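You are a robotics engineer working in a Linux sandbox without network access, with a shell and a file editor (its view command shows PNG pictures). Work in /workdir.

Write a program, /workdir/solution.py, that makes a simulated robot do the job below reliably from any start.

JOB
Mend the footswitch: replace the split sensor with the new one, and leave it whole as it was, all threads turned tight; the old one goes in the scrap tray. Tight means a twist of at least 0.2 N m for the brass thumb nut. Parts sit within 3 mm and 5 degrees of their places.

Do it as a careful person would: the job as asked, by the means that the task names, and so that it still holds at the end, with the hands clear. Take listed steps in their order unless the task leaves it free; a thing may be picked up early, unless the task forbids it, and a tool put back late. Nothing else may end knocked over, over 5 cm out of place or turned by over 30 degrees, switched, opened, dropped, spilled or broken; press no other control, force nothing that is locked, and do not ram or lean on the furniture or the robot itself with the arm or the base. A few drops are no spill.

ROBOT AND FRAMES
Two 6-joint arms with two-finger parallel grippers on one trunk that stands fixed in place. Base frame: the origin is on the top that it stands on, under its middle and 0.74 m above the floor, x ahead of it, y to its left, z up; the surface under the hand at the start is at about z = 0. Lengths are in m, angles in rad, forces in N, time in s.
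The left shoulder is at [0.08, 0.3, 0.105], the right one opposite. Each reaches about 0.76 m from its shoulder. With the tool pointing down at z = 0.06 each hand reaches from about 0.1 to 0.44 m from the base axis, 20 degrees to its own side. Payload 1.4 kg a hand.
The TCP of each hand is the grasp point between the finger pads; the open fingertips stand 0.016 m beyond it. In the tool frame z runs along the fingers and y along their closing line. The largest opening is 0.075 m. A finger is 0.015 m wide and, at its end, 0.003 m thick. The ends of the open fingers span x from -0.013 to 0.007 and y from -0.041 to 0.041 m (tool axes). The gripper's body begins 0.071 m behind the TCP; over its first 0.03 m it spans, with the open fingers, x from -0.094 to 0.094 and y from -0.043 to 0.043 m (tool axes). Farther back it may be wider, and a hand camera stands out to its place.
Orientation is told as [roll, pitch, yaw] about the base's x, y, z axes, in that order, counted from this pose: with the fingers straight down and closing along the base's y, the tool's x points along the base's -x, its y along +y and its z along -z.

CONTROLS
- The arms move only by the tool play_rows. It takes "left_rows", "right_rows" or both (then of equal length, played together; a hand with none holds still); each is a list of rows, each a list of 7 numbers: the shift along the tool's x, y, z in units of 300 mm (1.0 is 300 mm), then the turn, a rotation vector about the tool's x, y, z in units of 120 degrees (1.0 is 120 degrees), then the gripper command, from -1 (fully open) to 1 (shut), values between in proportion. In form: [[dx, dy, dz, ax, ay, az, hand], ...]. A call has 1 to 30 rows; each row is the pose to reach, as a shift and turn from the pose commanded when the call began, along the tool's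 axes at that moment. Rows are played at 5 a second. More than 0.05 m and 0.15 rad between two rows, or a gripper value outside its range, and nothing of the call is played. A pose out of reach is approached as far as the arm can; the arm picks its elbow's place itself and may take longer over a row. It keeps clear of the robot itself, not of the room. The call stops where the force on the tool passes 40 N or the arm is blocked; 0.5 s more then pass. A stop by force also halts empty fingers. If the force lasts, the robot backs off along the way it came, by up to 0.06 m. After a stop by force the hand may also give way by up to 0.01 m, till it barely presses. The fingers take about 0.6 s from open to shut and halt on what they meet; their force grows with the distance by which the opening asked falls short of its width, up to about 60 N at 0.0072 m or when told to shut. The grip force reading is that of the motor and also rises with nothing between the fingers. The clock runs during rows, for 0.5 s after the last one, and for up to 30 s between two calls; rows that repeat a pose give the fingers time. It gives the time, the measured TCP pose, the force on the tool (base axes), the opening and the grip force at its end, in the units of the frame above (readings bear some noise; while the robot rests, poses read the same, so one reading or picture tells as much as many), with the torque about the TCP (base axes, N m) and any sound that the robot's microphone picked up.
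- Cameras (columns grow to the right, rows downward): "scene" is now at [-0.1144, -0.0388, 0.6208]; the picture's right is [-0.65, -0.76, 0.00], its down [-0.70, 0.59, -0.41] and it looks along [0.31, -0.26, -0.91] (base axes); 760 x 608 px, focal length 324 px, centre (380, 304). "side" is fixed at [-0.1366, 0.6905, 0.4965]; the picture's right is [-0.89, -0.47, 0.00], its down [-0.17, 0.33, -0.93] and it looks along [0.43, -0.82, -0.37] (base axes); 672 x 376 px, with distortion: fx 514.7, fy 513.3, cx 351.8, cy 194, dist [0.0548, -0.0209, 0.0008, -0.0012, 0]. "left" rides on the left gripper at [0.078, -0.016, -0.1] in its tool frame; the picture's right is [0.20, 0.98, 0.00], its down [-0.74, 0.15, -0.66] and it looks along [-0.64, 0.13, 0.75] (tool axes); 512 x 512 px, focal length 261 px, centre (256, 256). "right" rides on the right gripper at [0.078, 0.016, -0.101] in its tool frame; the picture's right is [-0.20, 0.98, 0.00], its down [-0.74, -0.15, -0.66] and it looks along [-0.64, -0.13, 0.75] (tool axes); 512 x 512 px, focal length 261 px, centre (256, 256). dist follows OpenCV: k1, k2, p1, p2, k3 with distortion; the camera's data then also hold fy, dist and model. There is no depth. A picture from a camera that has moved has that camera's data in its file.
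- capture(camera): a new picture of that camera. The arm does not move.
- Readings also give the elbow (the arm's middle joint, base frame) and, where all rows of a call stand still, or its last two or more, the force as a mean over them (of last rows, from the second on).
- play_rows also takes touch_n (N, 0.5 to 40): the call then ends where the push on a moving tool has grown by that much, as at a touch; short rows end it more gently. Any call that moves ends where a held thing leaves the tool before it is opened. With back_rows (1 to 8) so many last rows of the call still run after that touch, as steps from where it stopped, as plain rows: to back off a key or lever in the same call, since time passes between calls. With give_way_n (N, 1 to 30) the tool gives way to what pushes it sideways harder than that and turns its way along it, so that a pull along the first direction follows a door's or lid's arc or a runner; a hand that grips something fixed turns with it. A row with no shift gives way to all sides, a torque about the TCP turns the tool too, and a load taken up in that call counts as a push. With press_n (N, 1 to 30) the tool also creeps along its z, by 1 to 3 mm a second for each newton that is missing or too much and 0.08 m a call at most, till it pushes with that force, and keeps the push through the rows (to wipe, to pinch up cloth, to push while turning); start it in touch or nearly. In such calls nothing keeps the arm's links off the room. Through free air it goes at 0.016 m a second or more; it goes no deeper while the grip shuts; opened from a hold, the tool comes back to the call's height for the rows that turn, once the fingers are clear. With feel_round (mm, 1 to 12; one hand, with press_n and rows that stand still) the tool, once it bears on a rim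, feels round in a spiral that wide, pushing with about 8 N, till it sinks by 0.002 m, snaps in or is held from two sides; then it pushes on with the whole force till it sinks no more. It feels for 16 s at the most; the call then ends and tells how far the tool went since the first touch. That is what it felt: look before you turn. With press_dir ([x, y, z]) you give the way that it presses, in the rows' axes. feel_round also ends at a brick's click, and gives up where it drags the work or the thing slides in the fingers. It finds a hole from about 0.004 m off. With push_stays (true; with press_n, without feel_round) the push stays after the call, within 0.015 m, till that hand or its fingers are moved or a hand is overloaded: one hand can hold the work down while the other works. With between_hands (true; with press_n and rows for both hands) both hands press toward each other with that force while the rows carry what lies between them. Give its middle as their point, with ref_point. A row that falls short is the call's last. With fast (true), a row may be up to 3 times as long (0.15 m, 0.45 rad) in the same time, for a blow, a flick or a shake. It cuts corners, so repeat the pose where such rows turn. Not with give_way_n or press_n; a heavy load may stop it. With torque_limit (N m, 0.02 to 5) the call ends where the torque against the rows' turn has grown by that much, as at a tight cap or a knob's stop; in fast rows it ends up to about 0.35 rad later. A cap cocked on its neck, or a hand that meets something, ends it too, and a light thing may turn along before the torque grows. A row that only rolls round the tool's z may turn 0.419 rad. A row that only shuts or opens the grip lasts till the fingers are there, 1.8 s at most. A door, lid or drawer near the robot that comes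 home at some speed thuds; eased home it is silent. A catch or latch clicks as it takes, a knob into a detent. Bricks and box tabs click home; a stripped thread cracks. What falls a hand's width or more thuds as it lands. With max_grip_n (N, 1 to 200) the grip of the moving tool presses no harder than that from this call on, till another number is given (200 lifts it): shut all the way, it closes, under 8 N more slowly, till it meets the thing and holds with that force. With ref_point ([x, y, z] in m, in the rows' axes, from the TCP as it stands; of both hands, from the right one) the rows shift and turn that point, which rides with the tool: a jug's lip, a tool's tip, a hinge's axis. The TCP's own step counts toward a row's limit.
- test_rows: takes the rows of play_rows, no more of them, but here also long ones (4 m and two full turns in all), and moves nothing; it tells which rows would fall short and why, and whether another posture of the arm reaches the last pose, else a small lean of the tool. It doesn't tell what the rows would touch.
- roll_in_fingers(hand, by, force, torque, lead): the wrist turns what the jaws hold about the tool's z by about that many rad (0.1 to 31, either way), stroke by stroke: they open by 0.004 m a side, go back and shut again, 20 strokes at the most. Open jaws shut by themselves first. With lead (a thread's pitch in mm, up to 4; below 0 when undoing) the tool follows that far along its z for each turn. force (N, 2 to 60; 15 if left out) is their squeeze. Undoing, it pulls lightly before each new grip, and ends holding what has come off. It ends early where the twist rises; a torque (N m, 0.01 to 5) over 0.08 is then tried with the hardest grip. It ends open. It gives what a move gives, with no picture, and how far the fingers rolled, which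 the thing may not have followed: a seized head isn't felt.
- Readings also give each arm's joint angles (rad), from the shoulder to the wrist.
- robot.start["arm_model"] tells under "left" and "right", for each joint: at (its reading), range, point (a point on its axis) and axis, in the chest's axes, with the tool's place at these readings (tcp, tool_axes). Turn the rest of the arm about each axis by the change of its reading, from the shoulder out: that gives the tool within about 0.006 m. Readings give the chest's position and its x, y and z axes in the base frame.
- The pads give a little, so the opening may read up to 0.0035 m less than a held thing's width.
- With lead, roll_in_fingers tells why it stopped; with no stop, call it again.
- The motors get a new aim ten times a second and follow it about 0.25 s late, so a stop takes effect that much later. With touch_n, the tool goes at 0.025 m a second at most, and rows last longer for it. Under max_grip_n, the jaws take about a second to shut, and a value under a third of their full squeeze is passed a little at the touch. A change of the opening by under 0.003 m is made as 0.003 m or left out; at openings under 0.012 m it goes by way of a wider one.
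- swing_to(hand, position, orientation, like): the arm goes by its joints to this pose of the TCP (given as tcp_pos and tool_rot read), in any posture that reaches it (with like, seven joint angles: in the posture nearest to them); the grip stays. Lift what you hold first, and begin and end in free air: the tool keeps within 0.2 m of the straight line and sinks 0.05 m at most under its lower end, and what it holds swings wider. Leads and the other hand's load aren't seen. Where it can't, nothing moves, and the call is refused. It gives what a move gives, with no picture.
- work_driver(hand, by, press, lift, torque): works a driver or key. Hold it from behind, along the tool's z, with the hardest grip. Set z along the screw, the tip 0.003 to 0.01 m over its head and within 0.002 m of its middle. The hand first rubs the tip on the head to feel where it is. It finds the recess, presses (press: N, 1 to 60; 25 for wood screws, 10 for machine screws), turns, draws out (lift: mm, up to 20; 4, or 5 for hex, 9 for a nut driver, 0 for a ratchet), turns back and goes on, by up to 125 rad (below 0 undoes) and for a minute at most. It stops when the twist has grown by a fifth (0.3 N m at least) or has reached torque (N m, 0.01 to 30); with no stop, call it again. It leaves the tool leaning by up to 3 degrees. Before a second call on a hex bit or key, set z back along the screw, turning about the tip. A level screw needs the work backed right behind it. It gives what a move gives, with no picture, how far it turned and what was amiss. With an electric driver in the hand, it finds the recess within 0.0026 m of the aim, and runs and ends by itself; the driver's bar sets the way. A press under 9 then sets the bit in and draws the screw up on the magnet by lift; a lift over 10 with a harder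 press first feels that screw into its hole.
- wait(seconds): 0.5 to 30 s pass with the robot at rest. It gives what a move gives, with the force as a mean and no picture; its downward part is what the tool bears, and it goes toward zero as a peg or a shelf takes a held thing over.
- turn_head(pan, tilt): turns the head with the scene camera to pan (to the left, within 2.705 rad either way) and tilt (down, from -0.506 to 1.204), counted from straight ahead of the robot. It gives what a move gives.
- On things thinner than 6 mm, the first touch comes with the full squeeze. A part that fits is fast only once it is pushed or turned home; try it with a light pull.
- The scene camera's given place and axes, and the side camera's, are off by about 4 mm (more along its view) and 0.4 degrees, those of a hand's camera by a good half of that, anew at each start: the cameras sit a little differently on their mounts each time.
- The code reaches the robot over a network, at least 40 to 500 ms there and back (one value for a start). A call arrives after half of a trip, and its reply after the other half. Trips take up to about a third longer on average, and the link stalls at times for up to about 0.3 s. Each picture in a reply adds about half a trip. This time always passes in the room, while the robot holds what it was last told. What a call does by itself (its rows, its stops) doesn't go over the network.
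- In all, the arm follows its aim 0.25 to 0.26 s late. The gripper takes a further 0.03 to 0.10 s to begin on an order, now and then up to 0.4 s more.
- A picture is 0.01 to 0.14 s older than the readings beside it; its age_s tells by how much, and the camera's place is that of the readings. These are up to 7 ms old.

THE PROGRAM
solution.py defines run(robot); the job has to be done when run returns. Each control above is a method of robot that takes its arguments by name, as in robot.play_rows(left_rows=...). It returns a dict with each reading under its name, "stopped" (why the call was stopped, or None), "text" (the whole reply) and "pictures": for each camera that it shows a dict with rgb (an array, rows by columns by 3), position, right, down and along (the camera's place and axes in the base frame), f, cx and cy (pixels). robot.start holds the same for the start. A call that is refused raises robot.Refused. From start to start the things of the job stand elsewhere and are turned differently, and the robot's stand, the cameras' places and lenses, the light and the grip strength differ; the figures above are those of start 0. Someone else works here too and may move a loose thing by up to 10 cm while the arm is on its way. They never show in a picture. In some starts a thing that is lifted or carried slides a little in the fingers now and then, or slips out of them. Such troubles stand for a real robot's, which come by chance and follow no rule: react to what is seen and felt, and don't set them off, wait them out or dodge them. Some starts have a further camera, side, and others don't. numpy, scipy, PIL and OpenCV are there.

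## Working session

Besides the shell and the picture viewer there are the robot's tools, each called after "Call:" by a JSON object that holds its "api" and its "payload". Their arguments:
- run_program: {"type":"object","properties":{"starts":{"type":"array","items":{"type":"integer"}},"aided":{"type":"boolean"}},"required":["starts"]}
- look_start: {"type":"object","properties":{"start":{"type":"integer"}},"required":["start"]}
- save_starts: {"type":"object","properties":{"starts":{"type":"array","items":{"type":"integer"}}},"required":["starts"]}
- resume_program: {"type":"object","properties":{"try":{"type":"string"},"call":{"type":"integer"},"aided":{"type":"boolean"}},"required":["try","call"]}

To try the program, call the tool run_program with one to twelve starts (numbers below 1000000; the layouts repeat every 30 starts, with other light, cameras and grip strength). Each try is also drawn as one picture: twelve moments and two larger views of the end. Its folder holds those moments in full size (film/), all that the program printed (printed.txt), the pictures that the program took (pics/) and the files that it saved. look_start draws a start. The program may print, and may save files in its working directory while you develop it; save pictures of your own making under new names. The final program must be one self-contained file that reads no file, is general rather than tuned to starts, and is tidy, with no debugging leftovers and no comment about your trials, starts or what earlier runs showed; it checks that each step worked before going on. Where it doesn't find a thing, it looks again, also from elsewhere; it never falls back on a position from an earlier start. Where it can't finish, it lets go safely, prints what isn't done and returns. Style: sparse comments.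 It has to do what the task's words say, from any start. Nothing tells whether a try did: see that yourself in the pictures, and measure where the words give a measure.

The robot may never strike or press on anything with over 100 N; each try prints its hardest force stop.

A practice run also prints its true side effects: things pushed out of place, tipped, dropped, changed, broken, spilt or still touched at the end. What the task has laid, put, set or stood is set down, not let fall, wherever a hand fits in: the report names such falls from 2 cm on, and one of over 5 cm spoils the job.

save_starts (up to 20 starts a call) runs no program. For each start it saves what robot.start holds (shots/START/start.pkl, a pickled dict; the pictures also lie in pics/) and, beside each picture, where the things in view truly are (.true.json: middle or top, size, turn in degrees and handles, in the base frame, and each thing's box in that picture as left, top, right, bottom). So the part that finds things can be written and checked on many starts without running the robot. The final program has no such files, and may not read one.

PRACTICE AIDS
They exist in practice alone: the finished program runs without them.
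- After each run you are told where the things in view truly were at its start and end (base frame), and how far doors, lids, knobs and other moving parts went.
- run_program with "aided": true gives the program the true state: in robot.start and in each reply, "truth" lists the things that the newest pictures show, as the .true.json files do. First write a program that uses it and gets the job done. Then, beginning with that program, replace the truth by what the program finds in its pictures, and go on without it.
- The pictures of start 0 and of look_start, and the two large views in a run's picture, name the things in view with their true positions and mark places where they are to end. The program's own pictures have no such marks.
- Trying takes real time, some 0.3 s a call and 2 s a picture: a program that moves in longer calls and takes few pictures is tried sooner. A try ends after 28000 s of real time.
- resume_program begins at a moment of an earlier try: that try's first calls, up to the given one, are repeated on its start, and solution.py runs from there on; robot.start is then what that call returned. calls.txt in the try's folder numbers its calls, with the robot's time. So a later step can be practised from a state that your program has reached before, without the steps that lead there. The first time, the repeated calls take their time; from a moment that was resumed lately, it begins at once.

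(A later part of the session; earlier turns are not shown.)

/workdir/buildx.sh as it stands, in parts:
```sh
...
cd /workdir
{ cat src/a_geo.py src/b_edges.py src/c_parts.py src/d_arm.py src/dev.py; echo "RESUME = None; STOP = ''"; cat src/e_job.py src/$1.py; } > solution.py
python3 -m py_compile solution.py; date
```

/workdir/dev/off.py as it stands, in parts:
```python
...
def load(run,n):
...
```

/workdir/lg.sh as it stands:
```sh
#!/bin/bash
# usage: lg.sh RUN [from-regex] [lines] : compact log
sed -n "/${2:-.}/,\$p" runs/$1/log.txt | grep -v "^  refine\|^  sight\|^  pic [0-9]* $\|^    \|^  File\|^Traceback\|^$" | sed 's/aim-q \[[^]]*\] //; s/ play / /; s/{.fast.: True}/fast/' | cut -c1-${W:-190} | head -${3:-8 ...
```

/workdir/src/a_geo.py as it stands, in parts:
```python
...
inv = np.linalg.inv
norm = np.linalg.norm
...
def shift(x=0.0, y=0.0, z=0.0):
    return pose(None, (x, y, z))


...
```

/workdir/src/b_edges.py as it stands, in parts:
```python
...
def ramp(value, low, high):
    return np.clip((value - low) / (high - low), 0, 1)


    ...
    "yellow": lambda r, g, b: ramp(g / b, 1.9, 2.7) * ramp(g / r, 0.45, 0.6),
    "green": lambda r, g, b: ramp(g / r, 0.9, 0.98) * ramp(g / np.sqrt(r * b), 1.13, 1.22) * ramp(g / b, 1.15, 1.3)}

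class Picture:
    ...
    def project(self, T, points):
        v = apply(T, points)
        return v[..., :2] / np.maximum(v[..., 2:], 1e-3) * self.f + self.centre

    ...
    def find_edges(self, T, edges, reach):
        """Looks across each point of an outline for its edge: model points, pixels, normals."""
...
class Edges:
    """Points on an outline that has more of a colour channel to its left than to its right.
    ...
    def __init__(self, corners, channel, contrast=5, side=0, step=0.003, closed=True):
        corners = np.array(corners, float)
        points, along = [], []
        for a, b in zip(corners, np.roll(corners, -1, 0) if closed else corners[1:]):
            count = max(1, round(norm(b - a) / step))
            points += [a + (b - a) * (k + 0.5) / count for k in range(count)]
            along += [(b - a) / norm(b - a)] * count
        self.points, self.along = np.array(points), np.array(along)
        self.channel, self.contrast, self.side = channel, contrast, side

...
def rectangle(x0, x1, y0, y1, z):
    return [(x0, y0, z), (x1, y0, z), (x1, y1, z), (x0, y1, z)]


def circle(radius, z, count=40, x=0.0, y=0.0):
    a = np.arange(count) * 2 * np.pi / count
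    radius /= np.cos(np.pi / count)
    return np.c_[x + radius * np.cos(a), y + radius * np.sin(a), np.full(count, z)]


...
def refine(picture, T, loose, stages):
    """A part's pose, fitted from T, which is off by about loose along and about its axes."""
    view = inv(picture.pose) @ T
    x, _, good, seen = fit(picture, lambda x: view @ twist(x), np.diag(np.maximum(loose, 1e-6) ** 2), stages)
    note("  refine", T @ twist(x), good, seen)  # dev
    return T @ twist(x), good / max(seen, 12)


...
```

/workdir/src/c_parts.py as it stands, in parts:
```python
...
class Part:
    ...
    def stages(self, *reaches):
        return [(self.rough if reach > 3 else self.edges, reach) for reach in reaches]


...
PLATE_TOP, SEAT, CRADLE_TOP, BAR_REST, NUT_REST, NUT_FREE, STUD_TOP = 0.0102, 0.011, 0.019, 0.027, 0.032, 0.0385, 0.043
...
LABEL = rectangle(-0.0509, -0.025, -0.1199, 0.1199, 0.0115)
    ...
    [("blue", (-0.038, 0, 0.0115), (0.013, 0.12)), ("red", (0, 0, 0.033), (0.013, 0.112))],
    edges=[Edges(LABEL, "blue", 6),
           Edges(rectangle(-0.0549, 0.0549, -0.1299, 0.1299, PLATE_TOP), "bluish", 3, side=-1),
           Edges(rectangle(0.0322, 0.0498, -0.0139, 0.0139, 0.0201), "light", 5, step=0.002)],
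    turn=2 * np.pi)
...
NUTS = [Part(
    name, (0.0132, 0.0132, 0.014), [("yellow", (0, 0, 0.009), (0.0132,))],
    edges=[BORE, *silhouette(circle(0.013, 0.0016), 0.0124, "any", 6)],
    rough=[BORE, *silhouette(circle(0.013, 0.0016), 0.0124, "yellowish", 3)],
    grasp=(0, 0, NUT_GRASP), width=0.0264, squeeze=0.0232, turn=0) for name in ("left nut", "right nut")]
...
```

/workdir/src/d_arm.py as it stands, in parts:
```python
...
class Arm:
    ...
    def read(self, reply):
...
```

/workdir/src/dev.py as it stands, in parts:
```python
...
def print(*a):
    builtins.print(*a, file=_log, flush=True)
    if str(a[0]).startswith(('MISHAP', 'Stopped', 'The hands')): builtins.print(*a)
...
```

```bash
cd /workdir; cat dev/off.py dev/ref.py dev/bench.py dev/t12.py dev/t13.py kv.py; nproc; ls runs/018_start104 | head -30
```

```text
import sys,pickle,json,time,numpy as np,cv2
for f in ('a_geo','b_edges','c_parts','d_arm'): exec(open(f'src/{f}.py').read())
np.set_printoptions(precision=2,suppress=True,linewidth=200)
def fmt(T):
    if T is None: return 'None'
    e = Rotation.from_matrix(T[:3, :3] @ (DOWN if T[2, 2] < 0 else np.eye(3))).as_euler('xyz')
    return '[%.1f %.1f %.1f|%.1f %.1f %.1f]' % (*(T[:3, 3] * 1000), *np.degrees(e))
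QUIET=False
def note(kind,*a):
    if not QUIET: print(kind,*[fmt(x) if isinstance(x,np.ndarray) and x.shape==(4,4) else x for x in a])
def load(run,n):
    k=pickle.load(open(f'runs/{run}/k{n:03d}.pkl','rb')); P=k['pose']
    p=Picture(dict(f=k.get('f',261.1),cx=k['rgb'].shape[1]/2,cy=k['rgb'].shape[0]/2,right=P[:3,0],down=P[:3,1],along=P[:3,2],position=P[:3,3],rgb=k['rgb']))
    if 'hidden' in k: p.hidden=k['hidden'].copy()
    else:
        c=inv(k['eye']); p.cover(c,HAND_BODY)
        for side in (1,-1):
            corners=finger_outline(k['width'],side); p.cover(c,corners[:5]); root=corners[5]+[0,0.02*side,-0.03]
            p.cover(c,[corners[0],corners[4],corners[5],root,root-[0,0.035*side,0]])
    p.tool=P@inv(k['eye']); p.k=k
    return p
def draw(p,T,edges,box=None,size=600,reach=2):
    V=inv(p.pose)@T
    pts=np.concatenate([p.project(V,e.points) for e in edges]); pts=pts[p.shows(pts)] if p.shows(pts).any() else pts
    if box is None:
        c=(pts.min(0)+pts.max(0))/2; h=(pts.max(0)-pts.min(0)).max()/2+12; box=(c[0]-h,c[1]-h,2*h)
    S=size/box[2]
    im=cv2.warpAffine(np.ascontiguousarray(p.rgb[...,::-1]).astype(np.uint8),np.array([[S,0,-box[0]*S],[0,S,-box[1]*S]]),(size,size),flags=cv2.INTER_CUBIC)
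    for e in edges:
        P,u,n,_=p.find_edges(V,e,reach); m=p.project(V,P)
        for a,b,nn in zip(m,u,n):
            ok=abs((a-b)@nn)<0.7
            cv2.circle(im,tuple(((a-box[:2])*S).astype(int)),2,(0,255,0) if ok else (255,0,255),-1)
            if not ok: cv2.line(im,tuple(((a-box[:2])*S).astype(int)),tuple(((b-box[:2])*S).astype(int)),(255,0,255),1)
    return im
def sheet(ims,cols=3):
    ims=list(ims)
    while len(ims)%cols: ims.append(ims[0]*0)
    cv2.imwrite('pics/a.png',np.vstack([np.hstack(ims[i:i+cols]) for i in range(0,len(ims),cols)]))
PARTS={p.name:p for p in (*NUTS,BAR,NEW,OLD,TRAY)}
def solids_of(p):
    at={PARTS[k]:T for k,T in p.k['at'].items()}
    if p.k['load']: at[PARTS[p.k['load']]]=p.tool@p.k['held']
    return [(T,b) for part,T in at.items() if T is not None and part is not TRAY for b in part.boxes]
def prep(run,n):
    p=load(run,n)
    if p.k['load']: p.cover(inv(p.k['eye'])@p.k['held'],PARTS[p.k['load']].corners,3)
    return p
exec(open('dev/off.py').read())
import glob,os
QUIET=True
def free_fit(p,T0=np.eye(4),sig=(.005,.005,.005,.02,.02,.02)):
    S=solids_of(p); patch,label,plate,box=[e.seen_from(p.pose[:3,3],S) for e in (LABEL_PATCH,*MOUNT.edges)]
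    C=p.tool; V=inv(p.pose)
    best=None
    for dy in (0,0.004,-0.004):
        place=lambda x: V@C@twist(x)@inv(C)@shift(0,dy)@T0
        x,cov,good,seen=fit(p,place,np.diag(np.array(sig)**2),[([patch,box],10),([label,box],6),([label,plate,box],3),([label,plate,box],2),([label,plate,box],2)])
        if best is None or good>best[2]: best=(inv(V)@place(x),cov,good,seen)
    return best
if __name__=='__main__':
  for run in sys.argv[1:]:
    out=[]
    for f in sorted(glob.glob(f'runs/{run}/k[0-9]*.pkl')):
        n=int(f[-7:-4]); p=prep(run,n)
        if not p.k['mounted']: continue
        M,cov,good,seen=free_fit(p)
        tool=inv(M)@p.tool
        tm=[t for t in (p.k['truth'] or []) if t['name']=='sensor mount']
        out.append(dict(n=n,q=p.k['q'],hand=p.k['hand'],eye=p.k['eye'],tool=tool,cov=cov,good=good,seen=seen,online=p.tool,load=p.k['load'],true=(tm[0]['centre'],tm[0]['yaw']) if tm else None,width=p.k['width']))
        d=untwist(inv(p.tool)@tool)
        if norm(d[:3])>0.0012 or good<0.55*seen: print(run,n,fmt(tool),'d',d[:3]*1000,np.degrees(d[3:]),'sd',np.sqrt(np.diag(cov))[:3]*1000,good,seen)
    pickle.dump(out,open(f'runs/{run}/ref.pkl','wb')); print(run,len(out))
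exec(open('dev/off.py').read())
QUIET=True
rng=np.random.default_rng(0)
SCHED={
 'old far':lambda P,L,T,B:[([P],16),([P],10)]+[([L,T,B],r) for r in (10,6,4,2,2)],
 'old near':lambda P,L,T,B:[([L,T,B],r) for r in (6,4,2,2)],
 'A':lambda P,L,T,B:[([P],16),([P,B],10),([L,B],6),([L,T,B],3),([L,T,B],2),([L,T,B],2)],
 'B':lambda P,L,T,B:[([L,B],16),([L,B],10),([L,B],6),([L,T,B],3),([L,T,B],2),([L,T,B],2)],
 'C':lambda P,L,T,B:[([P],24),([P],16),([P,B],10),([L,B],6),([L,T,B],4),([L,T,B],2),([L,T,B],2)],
}
res={k:[] for k in SCHED}; bad={k:[] for k in SCHED}
for run in sys.argv[2:]:
    for d in pickle.load(open(f'runs/{run}/ref.pkl','rb'))[::2]:
        if d['good']<0.55*d['seen'] or np.sqrt(np.diag(d['cov']))[:3].max()>0.001: continue
        p=prep(run,d['n']); S=solids_of(p); E=[e.seen_from(p.pose[:3,3],S) for e in (LABEL_PATCH,*MOUNT.edges)]
        sig=np.array([1,1,.7,2.5,2.5,3])*float(sys.argv[1])*1e-3
        for rep in range(2):
            T0=d['tool']@twist(rng.normal(size=6)*sig)
            for k,s in SCHED.items():
                x,cov,good,seen=fit(p,lambda x:inv(T0@twist(x)@p.k['eye']),np.diag(sig**2),s(*E))
                e=norm(untwist(inv(d['tool'])@T0@twist(x))[:3])*1000
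                res[k].append((e,good/seen))
                if e>1.5: bad[k].append((run[-3:],d['n'],round(e,1),round(good/seen,2)))
for k,v in res.items():
    v=np.array(v); print(k,len(v),'median %.2f'%np.median(v[:,0]),'bad',len(bad[k]),bad[k][:12])
exec(open('dev/off.py').read())
QUIET=True
import glob
rows=[]
for run in ('018_start103','018_start104','018_start107','018_start116','018_start114','018_start105'):
    for d in pickle.load(open(f'runs/{run}/ref.pkl','rb')):
        p=load(run,d['n'])
        if p.k['load'] or d['good']<0.55*d['seen']: continue
        for nut,y in STUDS_OF.items():
            if apart(p.tool,shift(0,y))>0.008: continue
            m=[t for t in p.k['truth'] if t['name']=='sensor mount']; 
            if not m: continue
            t=[t for t in p.k['truth'] if t['name']=='brass thumb nut' and abs(t['centre'][1]-m[0]['centre'][1]-y)<0.003 and abs(t['centre'][0]-m[0]['centre'][0])<0.003]
            if not t: continue
            z0=t[0]['foot_top_z'][0]
            T,share=refine(p,shift(0,y,z0),(0.0004,0.0004,0.003,0,0,0),nut.stages(7,4,2,2))
            rows.append((run,d['n'],y,z0,T,share))
print(len(rows)); e=np.array([r[4][2,3]-r[3] for r in rows])*1000; print('z err',e.mean(),e.std(),'shares',np.percentile([r[5] for r in rows],[0,5,25,50,75]))
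pickle.dump(rows,open('dev/nutrows.pkl','wb'))
rows.sort(key=lambda r:r[5]); ims=[]
for run,n,y,z0,T,share in rows[:15:2]+sorted(rows,key=lambda r:-abs(r[4][2,3]-r[3]))[:4]:
    im=draw(load(run,n),T,NUTS[0].edges,size=450,reach=2); cv2.putText(im,'%s %d z %.1f/%.0f s %.2f'%(run[-3:],n,T[2,3]*1000,z0*1000,share),(5,20),0,.6,(255,255,255),2); ims.append(im)
sheet(ims,4)
exec(open('dev/off.py').read())
QUIET=True
import glob
ims=[]
for run in ('018_start103','018_start104','018_start107','018_start116'):
    for f in sorted(glob.glob(f'runs/{run}/k[0-9]*.pkl')):
        n=int(f[-7:-4]); k=pickle.load(open(f,'rb'))
        T=k['at']['split sensor']
        tool=k['pose']@inv(k['eye'])
        if k['load'] or apart(tool,T)>0.01 or (apart(k['at']['bar'],T)<0.02) or tool[2,3]<0.04 or n>31+(run[-3:]=='116')*5: continue
        p=load(run,n); T,share=refine(p,T,(.003,.003,0,0,0,.03),OLD.stages(6,3,2,2))
        V=inv(p.pose)@T; out=[]
        for y in (0.07,-0.07,0.055):
            u=p.project(V,[(x,y+dy,0.016) for x in (-.005,0,.005) for dy in (-.001,.001)])
            r,g,b=(p.sample(i,u).mean()+5 for i in p.planes); out.append('%3d %3d %3d g/r %.2f g/b %.2f q %.2f|'%(r,g,b,g/r,g/b,g/np.sqrt(r*b)))
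        print(run[-3:],n,'%.2f %.2f'%(share,spot(p,OLD,T[:3,3],0.025)[1]),*out)
        if len(ims)<8 and n>21: ims.append(draw(p,T,OLD.edges,size=450))
sheet(ims,4)
import sys,pickle,cv2,numpy as np
# usage: kv.py run x0 y0 x1 y1 scale cols n1 n2 ...
run=sys.argv[1]; x0,y0,x1,y1=map(int,sys.argv[2:6]); sc=float(sys.argv[6]); cols=int(sys.argv[7]); ims=[]
for n in sys.argv[8:]:
    r,n=(n.split(':') if ':' in n else (run,n))
    k=pickle.load(open(f'runs/{r}/k{int(n):03d}.pkl','rb'))
    im=cv2.resize(np.ascontiguousarray(k['rgb'][y0:y1,x0:x1,::-1]),None,fx=sc,fy=sc,interpolation=cv2.INTER_CUBIC if sc>1 else cv2.INTER_AREA)
    cv2.putText(im,n,(5,20),0,.7,(0,255,0),2); ims.append(im)
while len(ims)%cols: ims.append(ims[0]*0)
cv2.imwrite('pics/a.png',np.vstack([np.hstack(ims[i:i+cols]) for i in range(0,len(ims),cols)]))
2
calls.txt
cp_baroff.pkl
cp_baron.pkl
cp_new.pkl
cp_nut0.pkl
cp_nut1.pkl
cp_scrap.pkl
cp_survey.pkl
cp_undo0.pkl
cp_undo1.pkl
film
film.png
k
k000.pkl
k001.pkl
k002.pkl
k003.pkl
k004.pkl
k005.pkl
k006.pkl
k007.pkl
k008.pkl
k009.pkl
k010.pkl
k011.pkl
k012.pkl
k013.pkl
k014.pkl
k015.pkl
k016.pkl
```

View /workdir/start0/pics/000_scene.png

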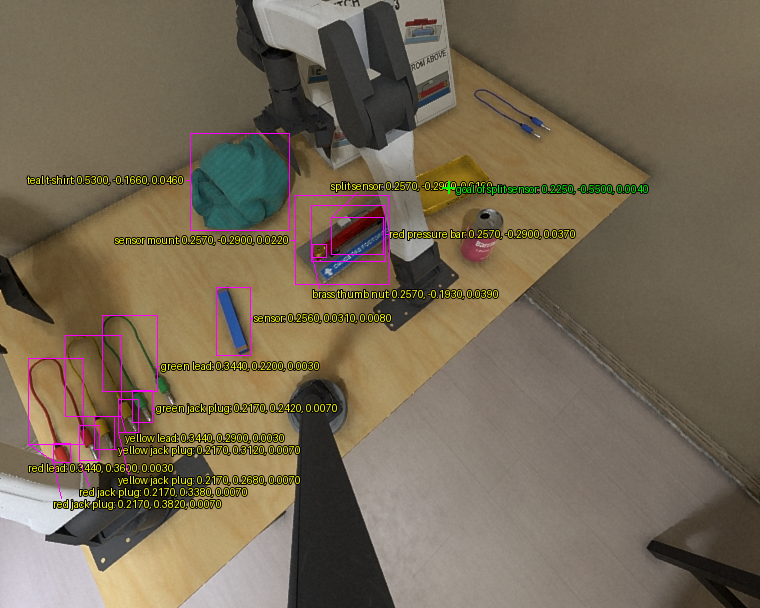

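```bash
cd /workdir; cp -r src src_v3; python3 - <<'E'
import re
def sub(f,a,b,n=1):
    s=open(f).read(); assert s.count(a)>=1,(f,a); open(f,'w').write(s.replace(a,b) if n==0 else s.replace(a,b,n))
sub('src/b_edges.py',"count = max(1, round(norm(b - a) / step))","count = max(1, round(norm((b - a) / step)))")
sub('src/b_edges.py','''"green": lambda r, g, b: ramp(g / r, 0.9, 0.98)''','''"green": lambda r, g, b: ramp(g / r, 0.86, 0.96)''')
sub('src/c_parts.py','''edges=[Edges(LABEL, "blue", 6),
           Edges(rectangle(-0.0549, 0.0549, -0.1299, 0.1299, PLATE_TOP), "bluish", 3, side=-1),
           Edges(rectangle(0.0322, 0.0498, -0.0139, 0.0139, 0.0201), "light", 5, step=0.002)],''','''edges=[Edges(LABEL, "blue", 6, step=(0.0015, 0.003, 1)),
           Edges(rectangle(-0.0549, 0.0549, -0.1299, 0.1299, PLATE_TOP), "bluish", 3, side=-1),
           Edges(rectangle(0.0322, 0.0498, -0.0139, 0.0139, 0.0201), "light", 5, step=(0.0012, 0.002, 1))],''')
E
python3 dev/t12.py
```

```text
93
z err 0.03982572990337584 0.6327022205411029 shares [0.32 0.54 0.66 0.71 0.77]
```

View /workdir/pics/a.png

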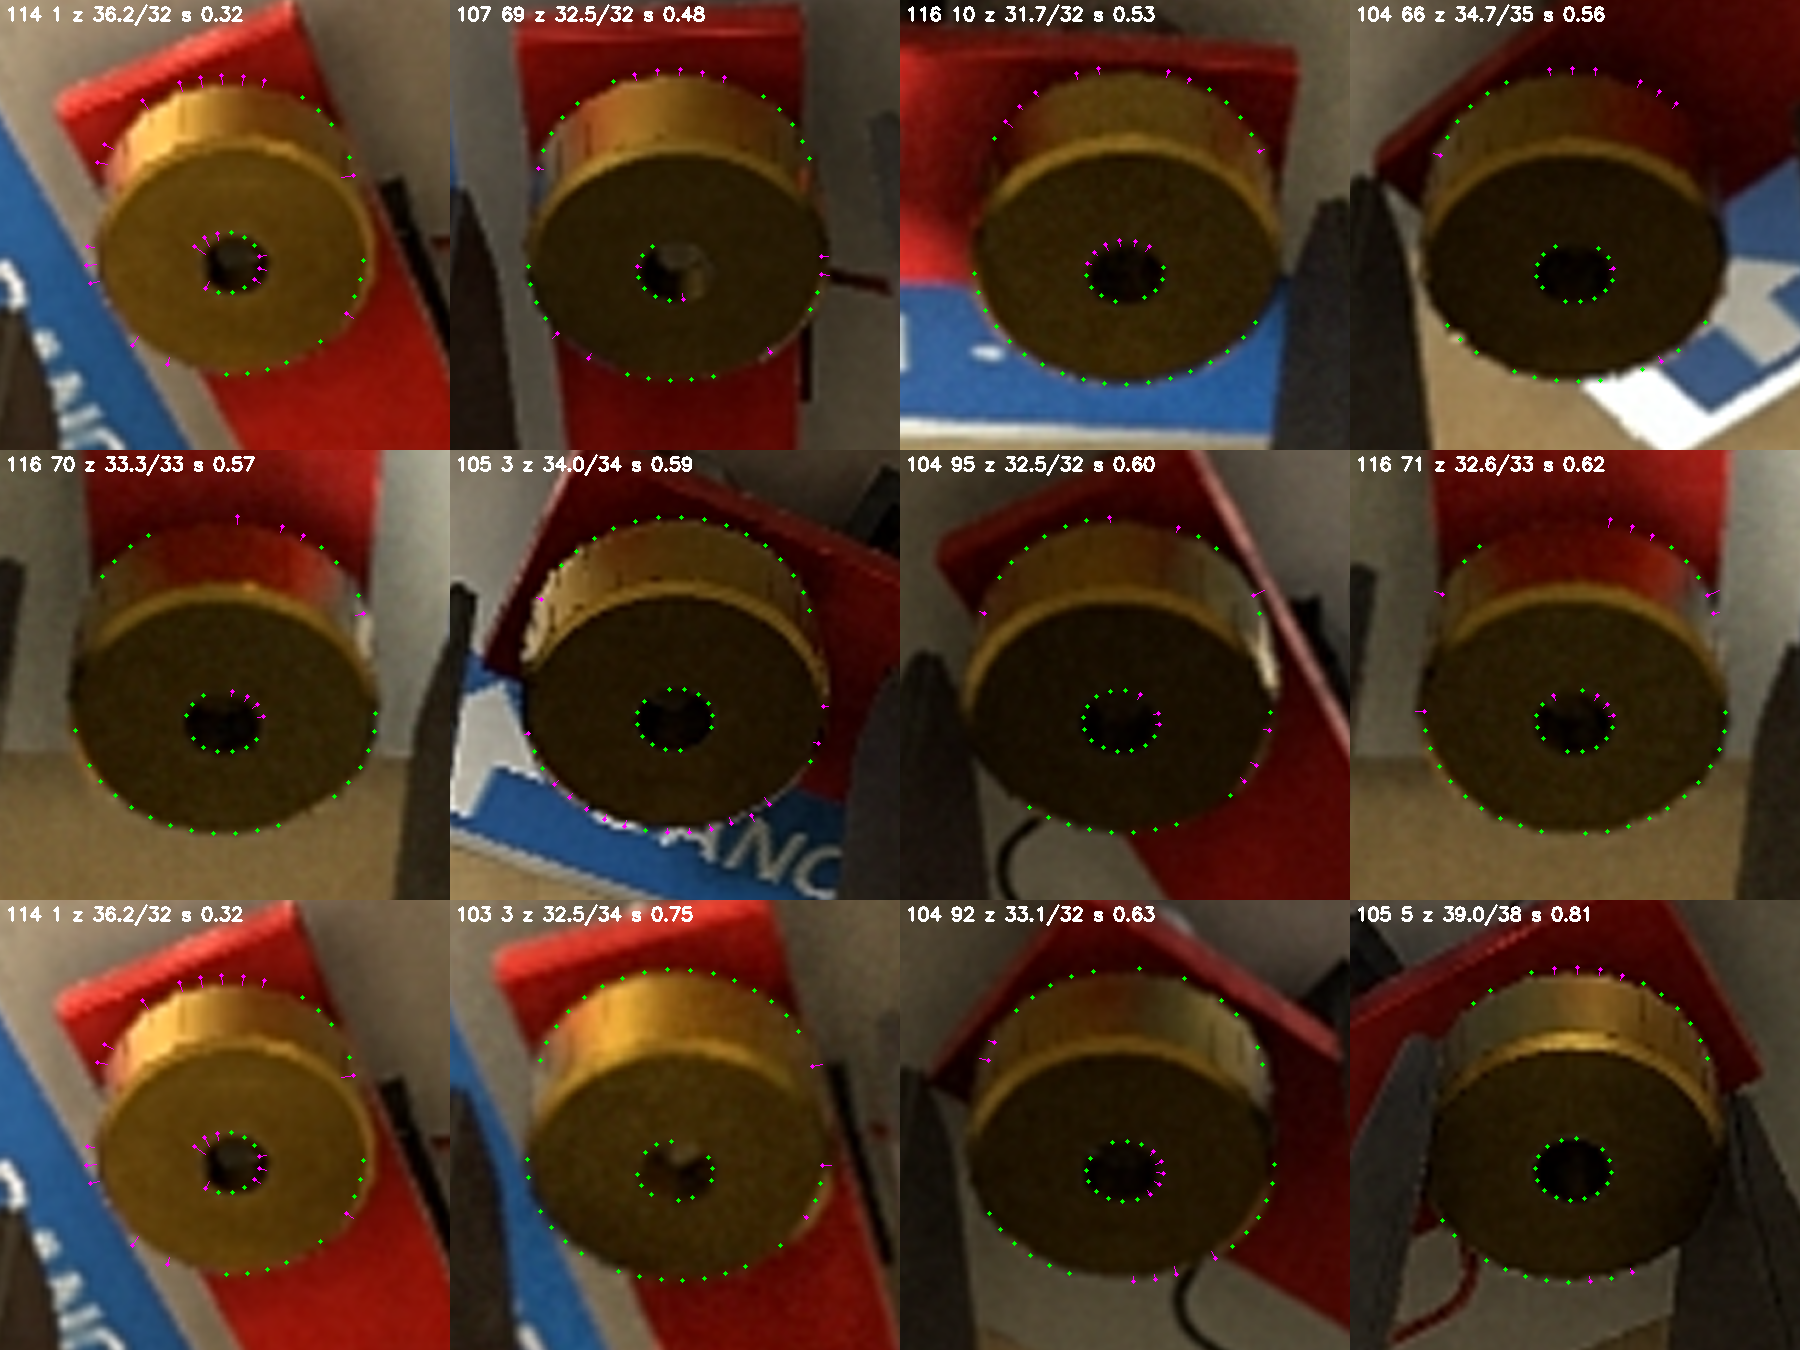

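```bash
cd /workdir; cat > dev/t14.py <<'E'
exec(open('dev/off.py').read())
QUIET=True
rows=pickle.load(open('dev/nutrows.pkl','rb'))
pics=[(load(r[0],r[1]),r) for r in rows if r[5]>0.4]
nut=NUTS[0]
for ch in ('dark','any'):
  for rad in (0.0118,0.012,0.0122,0.0124):
    E=Edges(circle(rad,0.014),ch,3,side=1); res=[];cnt=[]
    for p,r in pics:
        T,share=refine(p,r[4],(0.001,0.001,0.003,0,0,0),nut.stages(2,2))
        V=inv(p.pose)@T; P,u,n,seen=p.find_edges(V,E,2)
        res+=list(((p.project(V,P)-u)*n).sum(1)); cnt.append(len(P)/max(seen,1))
    print(ch,rad,'median %.2f'%np.median(res),'mad %.2f'%np.median(abs(res-np.median(res))),'found %.2f'%np.mean(cnt),np.min(cnt))
def test(name,edges,rough,loose):
    nut.edges,nut.rough=edges,rough; out=[]
    for p,r in pics:
        T,share=refine(p,shift(0,r[2],r[3]+0.001),loose,nut.stages(7,4,2,2)); out.append((T[2,3]-r[3],share,T[0,3],T[1,3]-r[2]))
    o=np.array(out); print(name,'z %.2f sd %.2f max %.2f'%(o[:,0].mean()*1e3,o[:,0].std()*1e3,abs(o[:,0]).max()*1e3),'share',np.percentile(o[:,1],[0,5,50]),'xy',o[:,2:].std(0)*1e3)
e0,r0=list(nut.edges),list(nut.rough)
for loose in ((.0004,.0004,.003,0,0,0),(.001,.001,.003,0,0,0)):
    test('old',e0,r0,loose)
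    for rad in (0.0119,0.0121):
        RIM=Edges(circle(rad,0.014),'dark',3,side=1)
        test('rim %.4f'%rad,e0+[RIM],r0,loose)
        test('rim both',e0+[RIM],r0+[RIM],loose)
        test('rim nofoot',e0[:2]+[RIM],r0+[RIM],loose)
E
python3 dev/t14.py
```

```text
dark 0.0118 median -1.50 mad 0.13 found 0.56 0.2631578947368421
dark 0.012 median -1.06 mad 0.12 found 0.59 0.23076923076923078
dark 0.0122 median -0.67 mad 0.21 found 0.66 0.2777777777777778
dark 0.0124 median -0.39 mad 0.16 found 0.81 0.5555555555555556
any 0.0118 median -1.51 mad 0.13 found 0.57 0.2777777777777778
any 0.012 median -1.08 mad 0.12 found 0.60 0.2222222222222222
any 0.0122 median -0.71 mad 0.20 found 0.69 0.3333333333333333
any 0.0124 median -0.41 mad 0.15 found 0.81 0.5555555555555556
old z 0.03 sd 0.47 max 1.52 share [0.45 0.56 0.71] xy [0.14 0.11]
rim 0.0119 z -0.05 sd 0.44 max 1.55 share [0.44 0.47 0.55] xy [0.12 0.09]
rim both z -0.09 sd 0.46 max 1.79 share [0.44 0.47 0.55] xy [0.12 0.09]
rim nofoot z -0.14 sd 0.47 max 1.78 share [0.41 0.44 0.59] xy [0.1  0.09]
rim 0.0121 z -0.07 sd 0.45 max 1.57 share [0.45 0.53 0.63] xy [0.12 0.09]
rim both z -0.11 sd 0.45 max 1.65 share [0.47 0.52 0.62] xy [0.11 0.09]
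rim nofoot z -0.15 sd 0.45 max 1.71 share [0.41 0.54 0.71] xy [0.1 0.1]
old z -0.26 sd 0.41 max 1.53 share [0.56 0.61 0.75] xy [0.34 0.31]
rim 0.0119 z -0.11 sd 0.40 max 1.45 share [0.43 0.48 0.57] xy [0.26 0.26]
rim both z -0.04 sd 0.43 max 1.54 share [0.45 0.49 0.57] xy [0.24 0.24]
rim nofoot z 0.32 sd 0.46 max 1.35 share [0.43 0.49 0.66] xy [0.35 0.34]
rim 0.0121 z 0.04 sd 0.42 max 1.37 share [0.47 0.54 0.62] xy [0.23 0.21]
rim both z 0.14 sd 0.43 max 1.21 share [0.51 0.55 0.65] xy [0.23 0.24]
rim nofoot z 0.32 sd 0.42 max 1.10 share [0.59 0.63 0.73] xy [0.26 0.39]
```

```bash
cd /workdir; python3 - <<'E'
s=open('dev/t14.py').read()
s=s.replace("(0.0118,0.012,0.0122,0.0124)","(0.0124,0.0125,0.0126,0.0127)").replace("for ch in ('dark','any')","for ch in ('dark',)").replace("(0.0119,0.0121)","(0.0124,0.0126)").replace("((.0004,.0004,.003,0,0,0),(.001,.001,.003,0,0,0))","((.0007,.0007,.003,0,0,0),(.001,.001,.003,0,0,0))")
open('dev/t14.py','w').write(s)
E
python3 dev/t14.py
```

```text
dark 0.0124 median -0.39 mad 0.16 found 0.81 0.5555555555555556
dark 0.0125 median -0.18 mad 0.17 found 0.80 0.5
dark 0.0126 median -0.01 mad 0.14 found 0.83 0.6111111111111112
dark 0.0127 median 0.15 mad 0.16 found 0.84 0.5555555555555556
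old z -0.08 sd 0.42 max 1.43 share [0.5  0.61 0.72] xy [0.22 0.21]
rim 0.0124 z -0.05 sd 0.42 max 1.51 share [0.55 0.65 0.74] xy [0.21 0.19]
rim both z -0.04 sd 0.42 max 1.53 share [0.62 0.65 0.73] xy [0.21 0.19]
rim nofoot z 0.01 sd 0.42 max 1.40 share [0.61 0.7  0.79] xy [0.21 0.19]
rim 0.0126 z -0.08 sd 0.45 max 1.48 share [0.57 0.67 0.76] xy [0.28 0.26]
rim both z -0.07 sd 0.46 max 1.56 share [0.62 0.67 0.76] xy [0.27 0.26]
rim nofoot z -0.06 sd 0.44 max 1.43 share [0.57 0.65 0.79] xy [0.25 0.22]
old z -0.26 sd 0.41 max 1.53 share [0.56 0.61 0.75] xy [0.34 0.31]
rim 0.0124 z -0.08 sd 0.42 max 1.49 share [0.62 0.66 0.73] xy [0.25 0.24]
rim both z -0.07 sd 0.42 max 1.56 share [0.61 0.65 0.72] xy [0.25 0.23]
rim nofoot z 0.03 sd 0.42 max 1.33 share [0.61 0.69 0.79] xy [0.24 0.23]
rim 0.0126 z -0.31 sd 0.44 max 1.67 share [0.62 0.68 0.77] xy [0.38 0.36]
rim both z -0.30 sd 0.43 max 1.63 share [0.65 0.67 0.77] xy [0.39 0.35]
rim nofoot z -0.23 sd 0.44 max 1.54 share [0.6  0.69 0.79] xy [0.35 0.31]
```

```bash
cd /workdir; for r in 103 104 107 116 114; do echo == $r; grep -A1 "^  held" runs/018_start$r/log.txt | grep play | awk '{print}' | sed 's/aim-q \[[^]]*\] //' | grep -v "w3[0-9]\|w2[5-9]" | cut -c1-130 | head -24; done 2>&1 | head -120
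```

```text
== 103
  193s play r 5  [-2.9 27.1 71.7|-0.7 -0.0 -90.8] w11.5 F [-0.1, -0.9, -2.8] M 0.0 G 39.7  
  195s play r 3  [77.7 66.5 71.1|-0.2 -0.7 -90.8] w11.5 F [-2.3, -0.8, -3.0] M -0.01 G 40.2  
  196s play r 4  [78.0 66.7 30.5|-0.4 -0.6 -90.7] w11.5 F [-1.3, -0.3, -1.1] M -0.02 G 39.3  
  211s play r 7  [-2.4 -1.7 67.2|-0.3 0.0 -89.7] w18.6 F [0.4, 1.0, -1.0] M -0.03 G 32.6  
  214s play r 10  [-23.6 -287.6 67.1|-0.2 -0.0 -105.5] w18.6 F [-1.5, 1.7, -1.5] M -0.03 G 32.8  
== 104
  200s play r 4  [-1.0 26.5 69.4|-0.0 0.1 -89.7] w11.2 F [-0.1, -0.1, -1.7] M 0.01 G 58.8  
  202s play r 3  [76.9 66.3 68.9|-0.7 -0.1 -90.1] w11.2 F [-2.9, -1.0, -1.9] M -0.04 G 59.1  
  204s play r 4  [77.2 65.1 29.1|-0.5 0.1 -90.0] w11.2 F [0.0, 0.9, 1.1] M 0.02 G 58.4  
  217s play r 7  [0.8 -0.8 65.0|-0.0 -0.4 -90.1] w18.5 F [-0.6, -0.4, -1.6] M 0.0 G 32.3  
  220s play r 10  [-4.7 -291.6 64.4|0.2 -0.4 -86.1] w18.5 F [-1.2, 1.9, -0.5] M -0.03 G 32.5  
  250s play r 9  [-6.4 234.8 66.0|0.0 0.3 83.8] w18.7 F [-0.4, -1.4, -2.9] M -0.02 G 33.5  
  257s play r 26  [-1.4 1.5 68.3|-0.2 0.4 -90.2] w18.7 F [1.8, -0.5, -0.3] M 0.04 G 34.1  
  259s play r 3  [-1.1 0.9 42.3|-0.3 0.4 -89.8] w18.7 F [1.2, 0.3, 0.6] M -0.04 G 33.8  
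  262s play r 2  [0.2 -0.5 35.0|-0.2 3.4 -90.7] w18.7 F [-0.8, 1.0, 2.8] M -0.06 G 33.3  
  275s play r 10  [68.2 68.4 73.1|-1.5 -0.0 -89.3] w11.4 F [-0.2, -0.5, -2.1] M -0.01 G 37.2  
  277s play r 3  [-1.3 26.8 73.1|-0.1 -0.4 -90.5] w11.4 F [1.5, 0.4, 0.1] M -0.02 G 36.7  
  278s play r 1  [-1.6 28.1 72.8|-0.4 -0.3 -90.7] w11.4 F [0.1, -0.3, -1.7] M 0.02 G 37.5  
  286s play r 3  [-0.3 28.6 54.3|-0.2 -0.2 -90.4] w11.4 F [0.0, -2.1, 5.3] M 0.02 G 37.3  
  288s play r 1  [-1.0 28.1 51.6|-0.1 -0.2 -90.3] w24.4 F [0.0, 0.5, 0.8] M 0.01 G 0.0  
== 107
  194s play r 5  [-3.2 28.6 71.3|-0.6 -0.1 -90.3] w11.6 F [0.4, -0.5, -1.9] M 0.02 G 34.3  
  196s play r 3  [77.3 68.7 70.3|-0.6 -0.8 -90.6] w11.6 F [-2.6, 0.1, -2.4] M 0.02 G 34.2  
  198s play r 4  [78.4 67.8 31.6|-0.5 -0.7 -90.1] w11.6 F [0.4, -0.2, -0.7] M 0.01 G 33.7  
  213s play r 7  [-1.8 0.6 68.0|-0.4 0.1 -89.8] w18.4 F [-0.5, 0.1, -1.3] M 0.01 G 32.5  
  216s play r 10  [-19.2 -278.2 68.9|-0.0 0.2 -90.2] w18.4 F [-1.7, 2.1, -1.1] M -0.04 G 31.6  
  243s play r 9  [-19.7 276.0 64.2|0.3 0.4 76.4] w18.4 F [-0.5, -0.5, -1.4] M 0.0 G 32.0  
  245s play r 1  [-18.8 276.4 68.4|0.3 0.4 76.4] w18.4 F [0.0, -1.3, -0.9] M 0.0 G 31.9  
  253s play r 3  [-1.9 0.9 42.1|-0.3 -0.7 -89.8] w18.4 F [1.8, -0.7, 0.6] M 0.05 G 33.3  
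  258s play r 1  [-0.5 -0.4 31.4|-0.0 -0.4 -90.0] w18.4 F [-1.4, -2.1, 4.0] M 0.0 G 33.5  
  273s play r 9  [74.0 70.3 66.7|-0.9 0.0 -90.0] w11.6 F [-0.2, 0.3, -1.8] M -0.02 G 37.1  
  274s play r 1  [73.2 70.4 68.8|-1.1 0.1 -90.4] w11.6 F [-2.3, -0.9, -1.8] M -0.02 G 36.5  
  277s play r 1  [-2.2 29.7 68.2|-0.6 -0.1 -90.0] w11.6 F [0.6, 0.6, -1.7] M -0.02 G 36.7  
  284s play r 13  [1.2 29.5 65.1|0.5 0.3 -90.2] w11.6 F [1.8, -2.3, 5.3] M 0.0 G 36.4  
  288s play r 13  [-1.2 28.0 57.8|-0.1 -0.4 -90.2] w11.6 F [1.3, 0.6, 0.1] M 0.03 G 36.9  
  289s play r 1  [-0.9 29.0 68.6|-0.2 -0.1 -90.0] w11.6 F [0.5, 1.2, -1.6] M 0.0 G 36.7  
  290s play r 1  [-1.6 29.2 67.4|-0.0 -2.6 -89.8] w11.6 F [0.5, -0.3, -2.8] M -0.01 G 36.6  
  296s play r 3  [-0.7 29.2 49.7|-0.2 -2.3 -90.0] w11.6 F [1.3, -0.1, 5.8] M 0.03 G 35.6  
  298s play r 1  [-1.6 30.2 49.0|-0.1 -2.3 -89.8] w24.5 F [0.4, 0.1, 2.2] M 0.03 G 0.1  
== 116
  204s play l 4  [-1.1 30.1 67.5|-0.4 0.4 -90.8] w11.4 F [1.3, -0.3, -1.8] M -0.03 G 41.5  
  205s play l 1  [-0.7 30.3 68.9|-0.3 0.6 -90.4] w11.4 F [-0.2, 0.4, -2.2] M 0.01 G 41.6  
  208s play l 4  [78.0 68.0 28.2|-0.4 0.1 -90.4] w11.4 F [0.2, 0.2, 0.0] M -0.02 G 41.1  
  247s play r 7  [0.7 -2.1 61.0|0.4 0.5 90.1] w18.7 F [-0.1, -2.3, -2.1] M -0.02 G 37.5  
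  248s play r 1  [0.4 -1.6 65.0|0.3 0.4 90.2] w18.7 F [-1.9, -4.3, -1.0] M 0.06 G 37.3  
  275s play l 9  [3.0 324.3 69.5|-0.3 0.5 13.2] w18.7 F [-1.2, -1.2, -1.7] M 0.04 G 33.9  
  280s play l 16  [128.4 16.6 69.8|-0.6 2.3 -90.2] w18.7 F [-0.2, 1.9, -1.5] M -0.03 G 33.8  
  282s play l 4  [128.6 16.2 27.6|-0.4 2.3 -90.0] w18.7 F [-0.7, 0.4, -0.9] M 0.0 G 33.5  
  295s play l 10  [128.6 42.9 66.9|-0.3 0.4 -90.3] w18.5 F [-0.6, -0.4, -1.1] M 0.05 G 32.2  
  296s play l 1  [127.1 42.1 67.7|-0.5 0.6 -90.5] w18.5 F [-0.3, 0.0, -1.6] M -0.02 G 31.6  
  300s play l 3  [0.8 1.8 44.5|0.1 -0.2 -90.0] w18.5 F [0.2, 0.1, -0.6] M -0.02 G 31.9  
  302s play l 1  [1.5 1.3 33.3|0.2 -0.1 -90.0] w18.5 F [0.7, -0.9, 3.6] M -0.04 G 31.5  
  317s play l 9  [87.8 40.9 67.2|-0.4 0.6 -90.2] w11.4 F [0.3, -0.1, -2.4] M 0.07 G 35.9  
  318s play l 1  [88.2 42.5 69.8|-0.5 0.8 -89.9] w11.4 F [-0.6, 0.7, -1.3] M -0.02 G 36.4  
  320s play l 1  [-1.2 29.9 68.4|-0.2 0.3 -90.2] w11.4 F [1.7, -0.2, -1.5] M 0.0 G 36.0  
  324s play l 3  [-0.6 28.6 49.7|-0.1 0.2 -90.2] w11.4 F [0.4, 0.8, 3.5] M 0.0 G 35.9  
  325s play l 1  [-0.8 29.7 49.1|-0.1 0.3 -90.1] w24.4 F [0.5, 0.0, 2.1] M 0.0 G 0.0  
  480s play l 10  [12.5 103.8 84.6|-1.0 0.9 14.7] w22.6 F [0.2, 0.5, -1.3] M -0.01 G 0.0  
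== 114
  113s play r 11  [9.9 98.5 85.9|1.0 1.0 3.9] w23.0 F [0.2, -0.8, -0.8] M -0.01 G 0.0  
```

```bash
cd /workdir; W=170 ./lg.sh 018_start114 . 50; echo; W=170 ./lg.sh 018_start116 "checkpoint nut0" 70 | tail -45
```

```text
  spot mount [258.0 -332.0 0.0|0.0 0.0 0.0] 0.15
  5s r 7  [212.4 -347.3 124.3|-0.2 -0.3 -17.0] w74.9 F [1.5, -0.5, 1.1] M -0.02 G 0.0  
  spot mount [254.0 -332.0 0.0|0.0 0.0 0.0] 0.63
  spot new sensor [-15.0 312.0 0.0|0.0 0.0 60.0] 0.94
  spot tray [-624.0 -624.0 0.0|0.0 0.0 92.0] 0.0
  12s r 3  [15.6 -31.9 123.8|-0.1 0.2 -17.1] w74.9 F [-1.3, 0.2, -1.0] M 0.04 G 0.1  
  13s r 2  [1.4 -0.5 124.2|-0.2 -0.0 -8.8] w74.9 F [1.2, -0.1, 0.4] M -0.02 G 0.0  
eye [-1.71  0.01  0.13  0.14 -0.65 -0.84] 134 146
  spot mount [0.0 -10.0 0.0|0.0 0.0 -4.0] 0.64
=== checkpoint survey call 7 sim 13.3 real 27
  19s r 15  [-1.4 97.5 80.6|0.2 0.1 -101.6] w37.8 F [0.9, -0.5, 1.5] M 0.02 G 0.0  
MISHAP the left nut is not seen on its stud
<run_path>.Mishap: the left nut is not seen on its stud
  25s r 28  [0.7 97.4 86.3|-0.1 -0.1 83.7] w37.8 F [1.4, 1.6, -0.1] M -0.04 G 0.0  
  26s r 1  [0.2 97.0 86.7|0.2 0.0 90.0] w37.8 F [0.8, 0.6, 0.1] M -0.03 G 0.1  
  spot left nut [2.0 111.0 10.2|0.0 0.0 0.0] 0.95
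  27s r 1  [2.2 111.2 78.7|0.4 0.0 90.0] w37.8 F [1.2, -1.3, 1.6] M 0.03 G 0.0  
  28s r 2  [2.3 109.7 47.5|0.3 0.1 90.1] w37.8 F [-0.1, 0.8, 1.3] M 0.02 G 0.2  
  spot left nut [3.6 112.5 11.0|0.0 0.0 0.0] 0.95
  30s r 2  [1.4 114.1 29.4|0.3 0.1 90.2] w37.8 F [0.1, 0.3, 0.7] M 0.0 G 0.0  
  30s r 1  [0.2 113.7 29.1|0.7 -0.1 90.1] w25.4 F [-0.1, -0.3, 2.3] M 0.04 G 23.3  
  held [0.0 -0.3 -0.5|0.0 0.0 0.0] 0.34 [0.1 112.6 11.0|0.1 -0.7 -179.8]
  33s r 7  [-1.2 109.8 50.9|1.6 0.7 90.3] w25.4 F [1.1, -3.8, -13.7] M 0.03 G 22.9  
  spot mount [-4.0 16.0 0.0|0.0 0.0 0.0] 0.28
  pic 5 red pressure bar [0.257, -0.343, 0.047] yaw -90.0 tilt 5 z [0.028, 0.067]; brass thumb nut [0.257, -0.247, 0.059] yaw -90.0 tilt 5 z [0.05, 0.067]; brass thumb nu
  held [0.9 -0.6 -0.8|-0.7 0.0 -0.0] 0.36 [-0.9 108.9 33.2|1.4 -1.6 -179.8]
  35s r 1  [-0.2 109.1 52.7|1.8 0.6 90.1] w25.4 F [-1.2, -3.3, -13.1] M -0.03 G 22.7  
  37s r 10  [18.4 113.8 64.1|1.5 -0.7 64.4] w24.6 F [-0.3, -0.9, -2.1] M -0.01 G 0.1 stopped in row 5 (right hand): the held thing left the tool; the commanded pose is no
  38s r 0 restart [18.4 114.5 63.7|1.5 -0.8 64.4] w24.6 F [-0.4, -0.4, 0.7] M -0.02 G 0.1  
MISHAP the left nut slipped out
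^^^^^^^^^^^^^^^^^^^^^^^^^^^^^^^^^^^
<run_path>.Mishap: the left nut slipped out
  39s r 1  [18.4 114.5 63.7|1.5 -0.8 64.4] w39.4 F [0.1, 0.1, 0.6] M -0.01 G 0.0  
  40s r 2  [18.0 114.5 79.4|1.6 -0.7 64.5] w39.4 F [-0.4, 0.5, -1.8] M 0.01 G 0.1  
  42s r 7  [19.9 112.5 86.0|0.1 0.1 19.5] w39.4 F [-0.1, 0.1, 0.6] M 0.05 G 0.0  
  spot left nut [12.5 98.0 10.2|0.0 0.0 0.0] 0.97
  43s r 1  [11.6 95.3 78.0|-0.0 0.2 19.3] w39.4 F [0.9, 0.2, 0.4] M -0.05 G 0.1  
  44s r 3  [11.4 96.8 48.9|-0.0 0.2 19.4] w39.4 F [0.7, -1.0, 4.9] M 0.02 G 0.1  
  spot left nut [16.1 99.4 11.0|0.0 0.0 0.0] 1.0
  46s r 3  [12.2 94.1 77.0|-0.0 0.1 19.1] w39.4 F [-0.5, -0.6, -1.7] M -0.02 G 0.1  
  46s r 1  [17.1 101.8 77.7|-0.1 -0.1 19.6] w39.4 F [-3.1, -0.5, -0.7] M 0.04 G 0.0  
  48s r 3  [16.6 100.6 47.2|-0.1 0.4 19.4] w39.4 F [-0.4, -0.1, 0.3] M -0.02 G 0.1  
  spot left nut [15.9 98.6 10.2|0.0 0.0 0.0] 1.02
  49s r 2  [16.7 99.6 29.6|0.1 0.4 19.4] w39.4 F [0.5, 1.2, 1.0] M -0.02 G 0.1  
  50s r 1  [16.0 102.0 28.3|0.9 0.1 19.2] w23.8 F [0.4, 2.2, 2.3] M -0.02 G 3.2  
MISHAP the fingers missed the left nut
y", line 1126, in attempt
<run_path>.Mishap: the fingers missed the left nut
  51s r 1  [15.8 101.1 28.3|0.4 0.2 19.0] w37.8 F [-0.2, -0.2, 0.4] M -0.04 G 0.0  
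  52s r 5  [15.1 101.7 80.1|0.6 0.3 19.2] w37.8 F [0.8, -0.1, -1.4] M 0.02 G 0.1  
```

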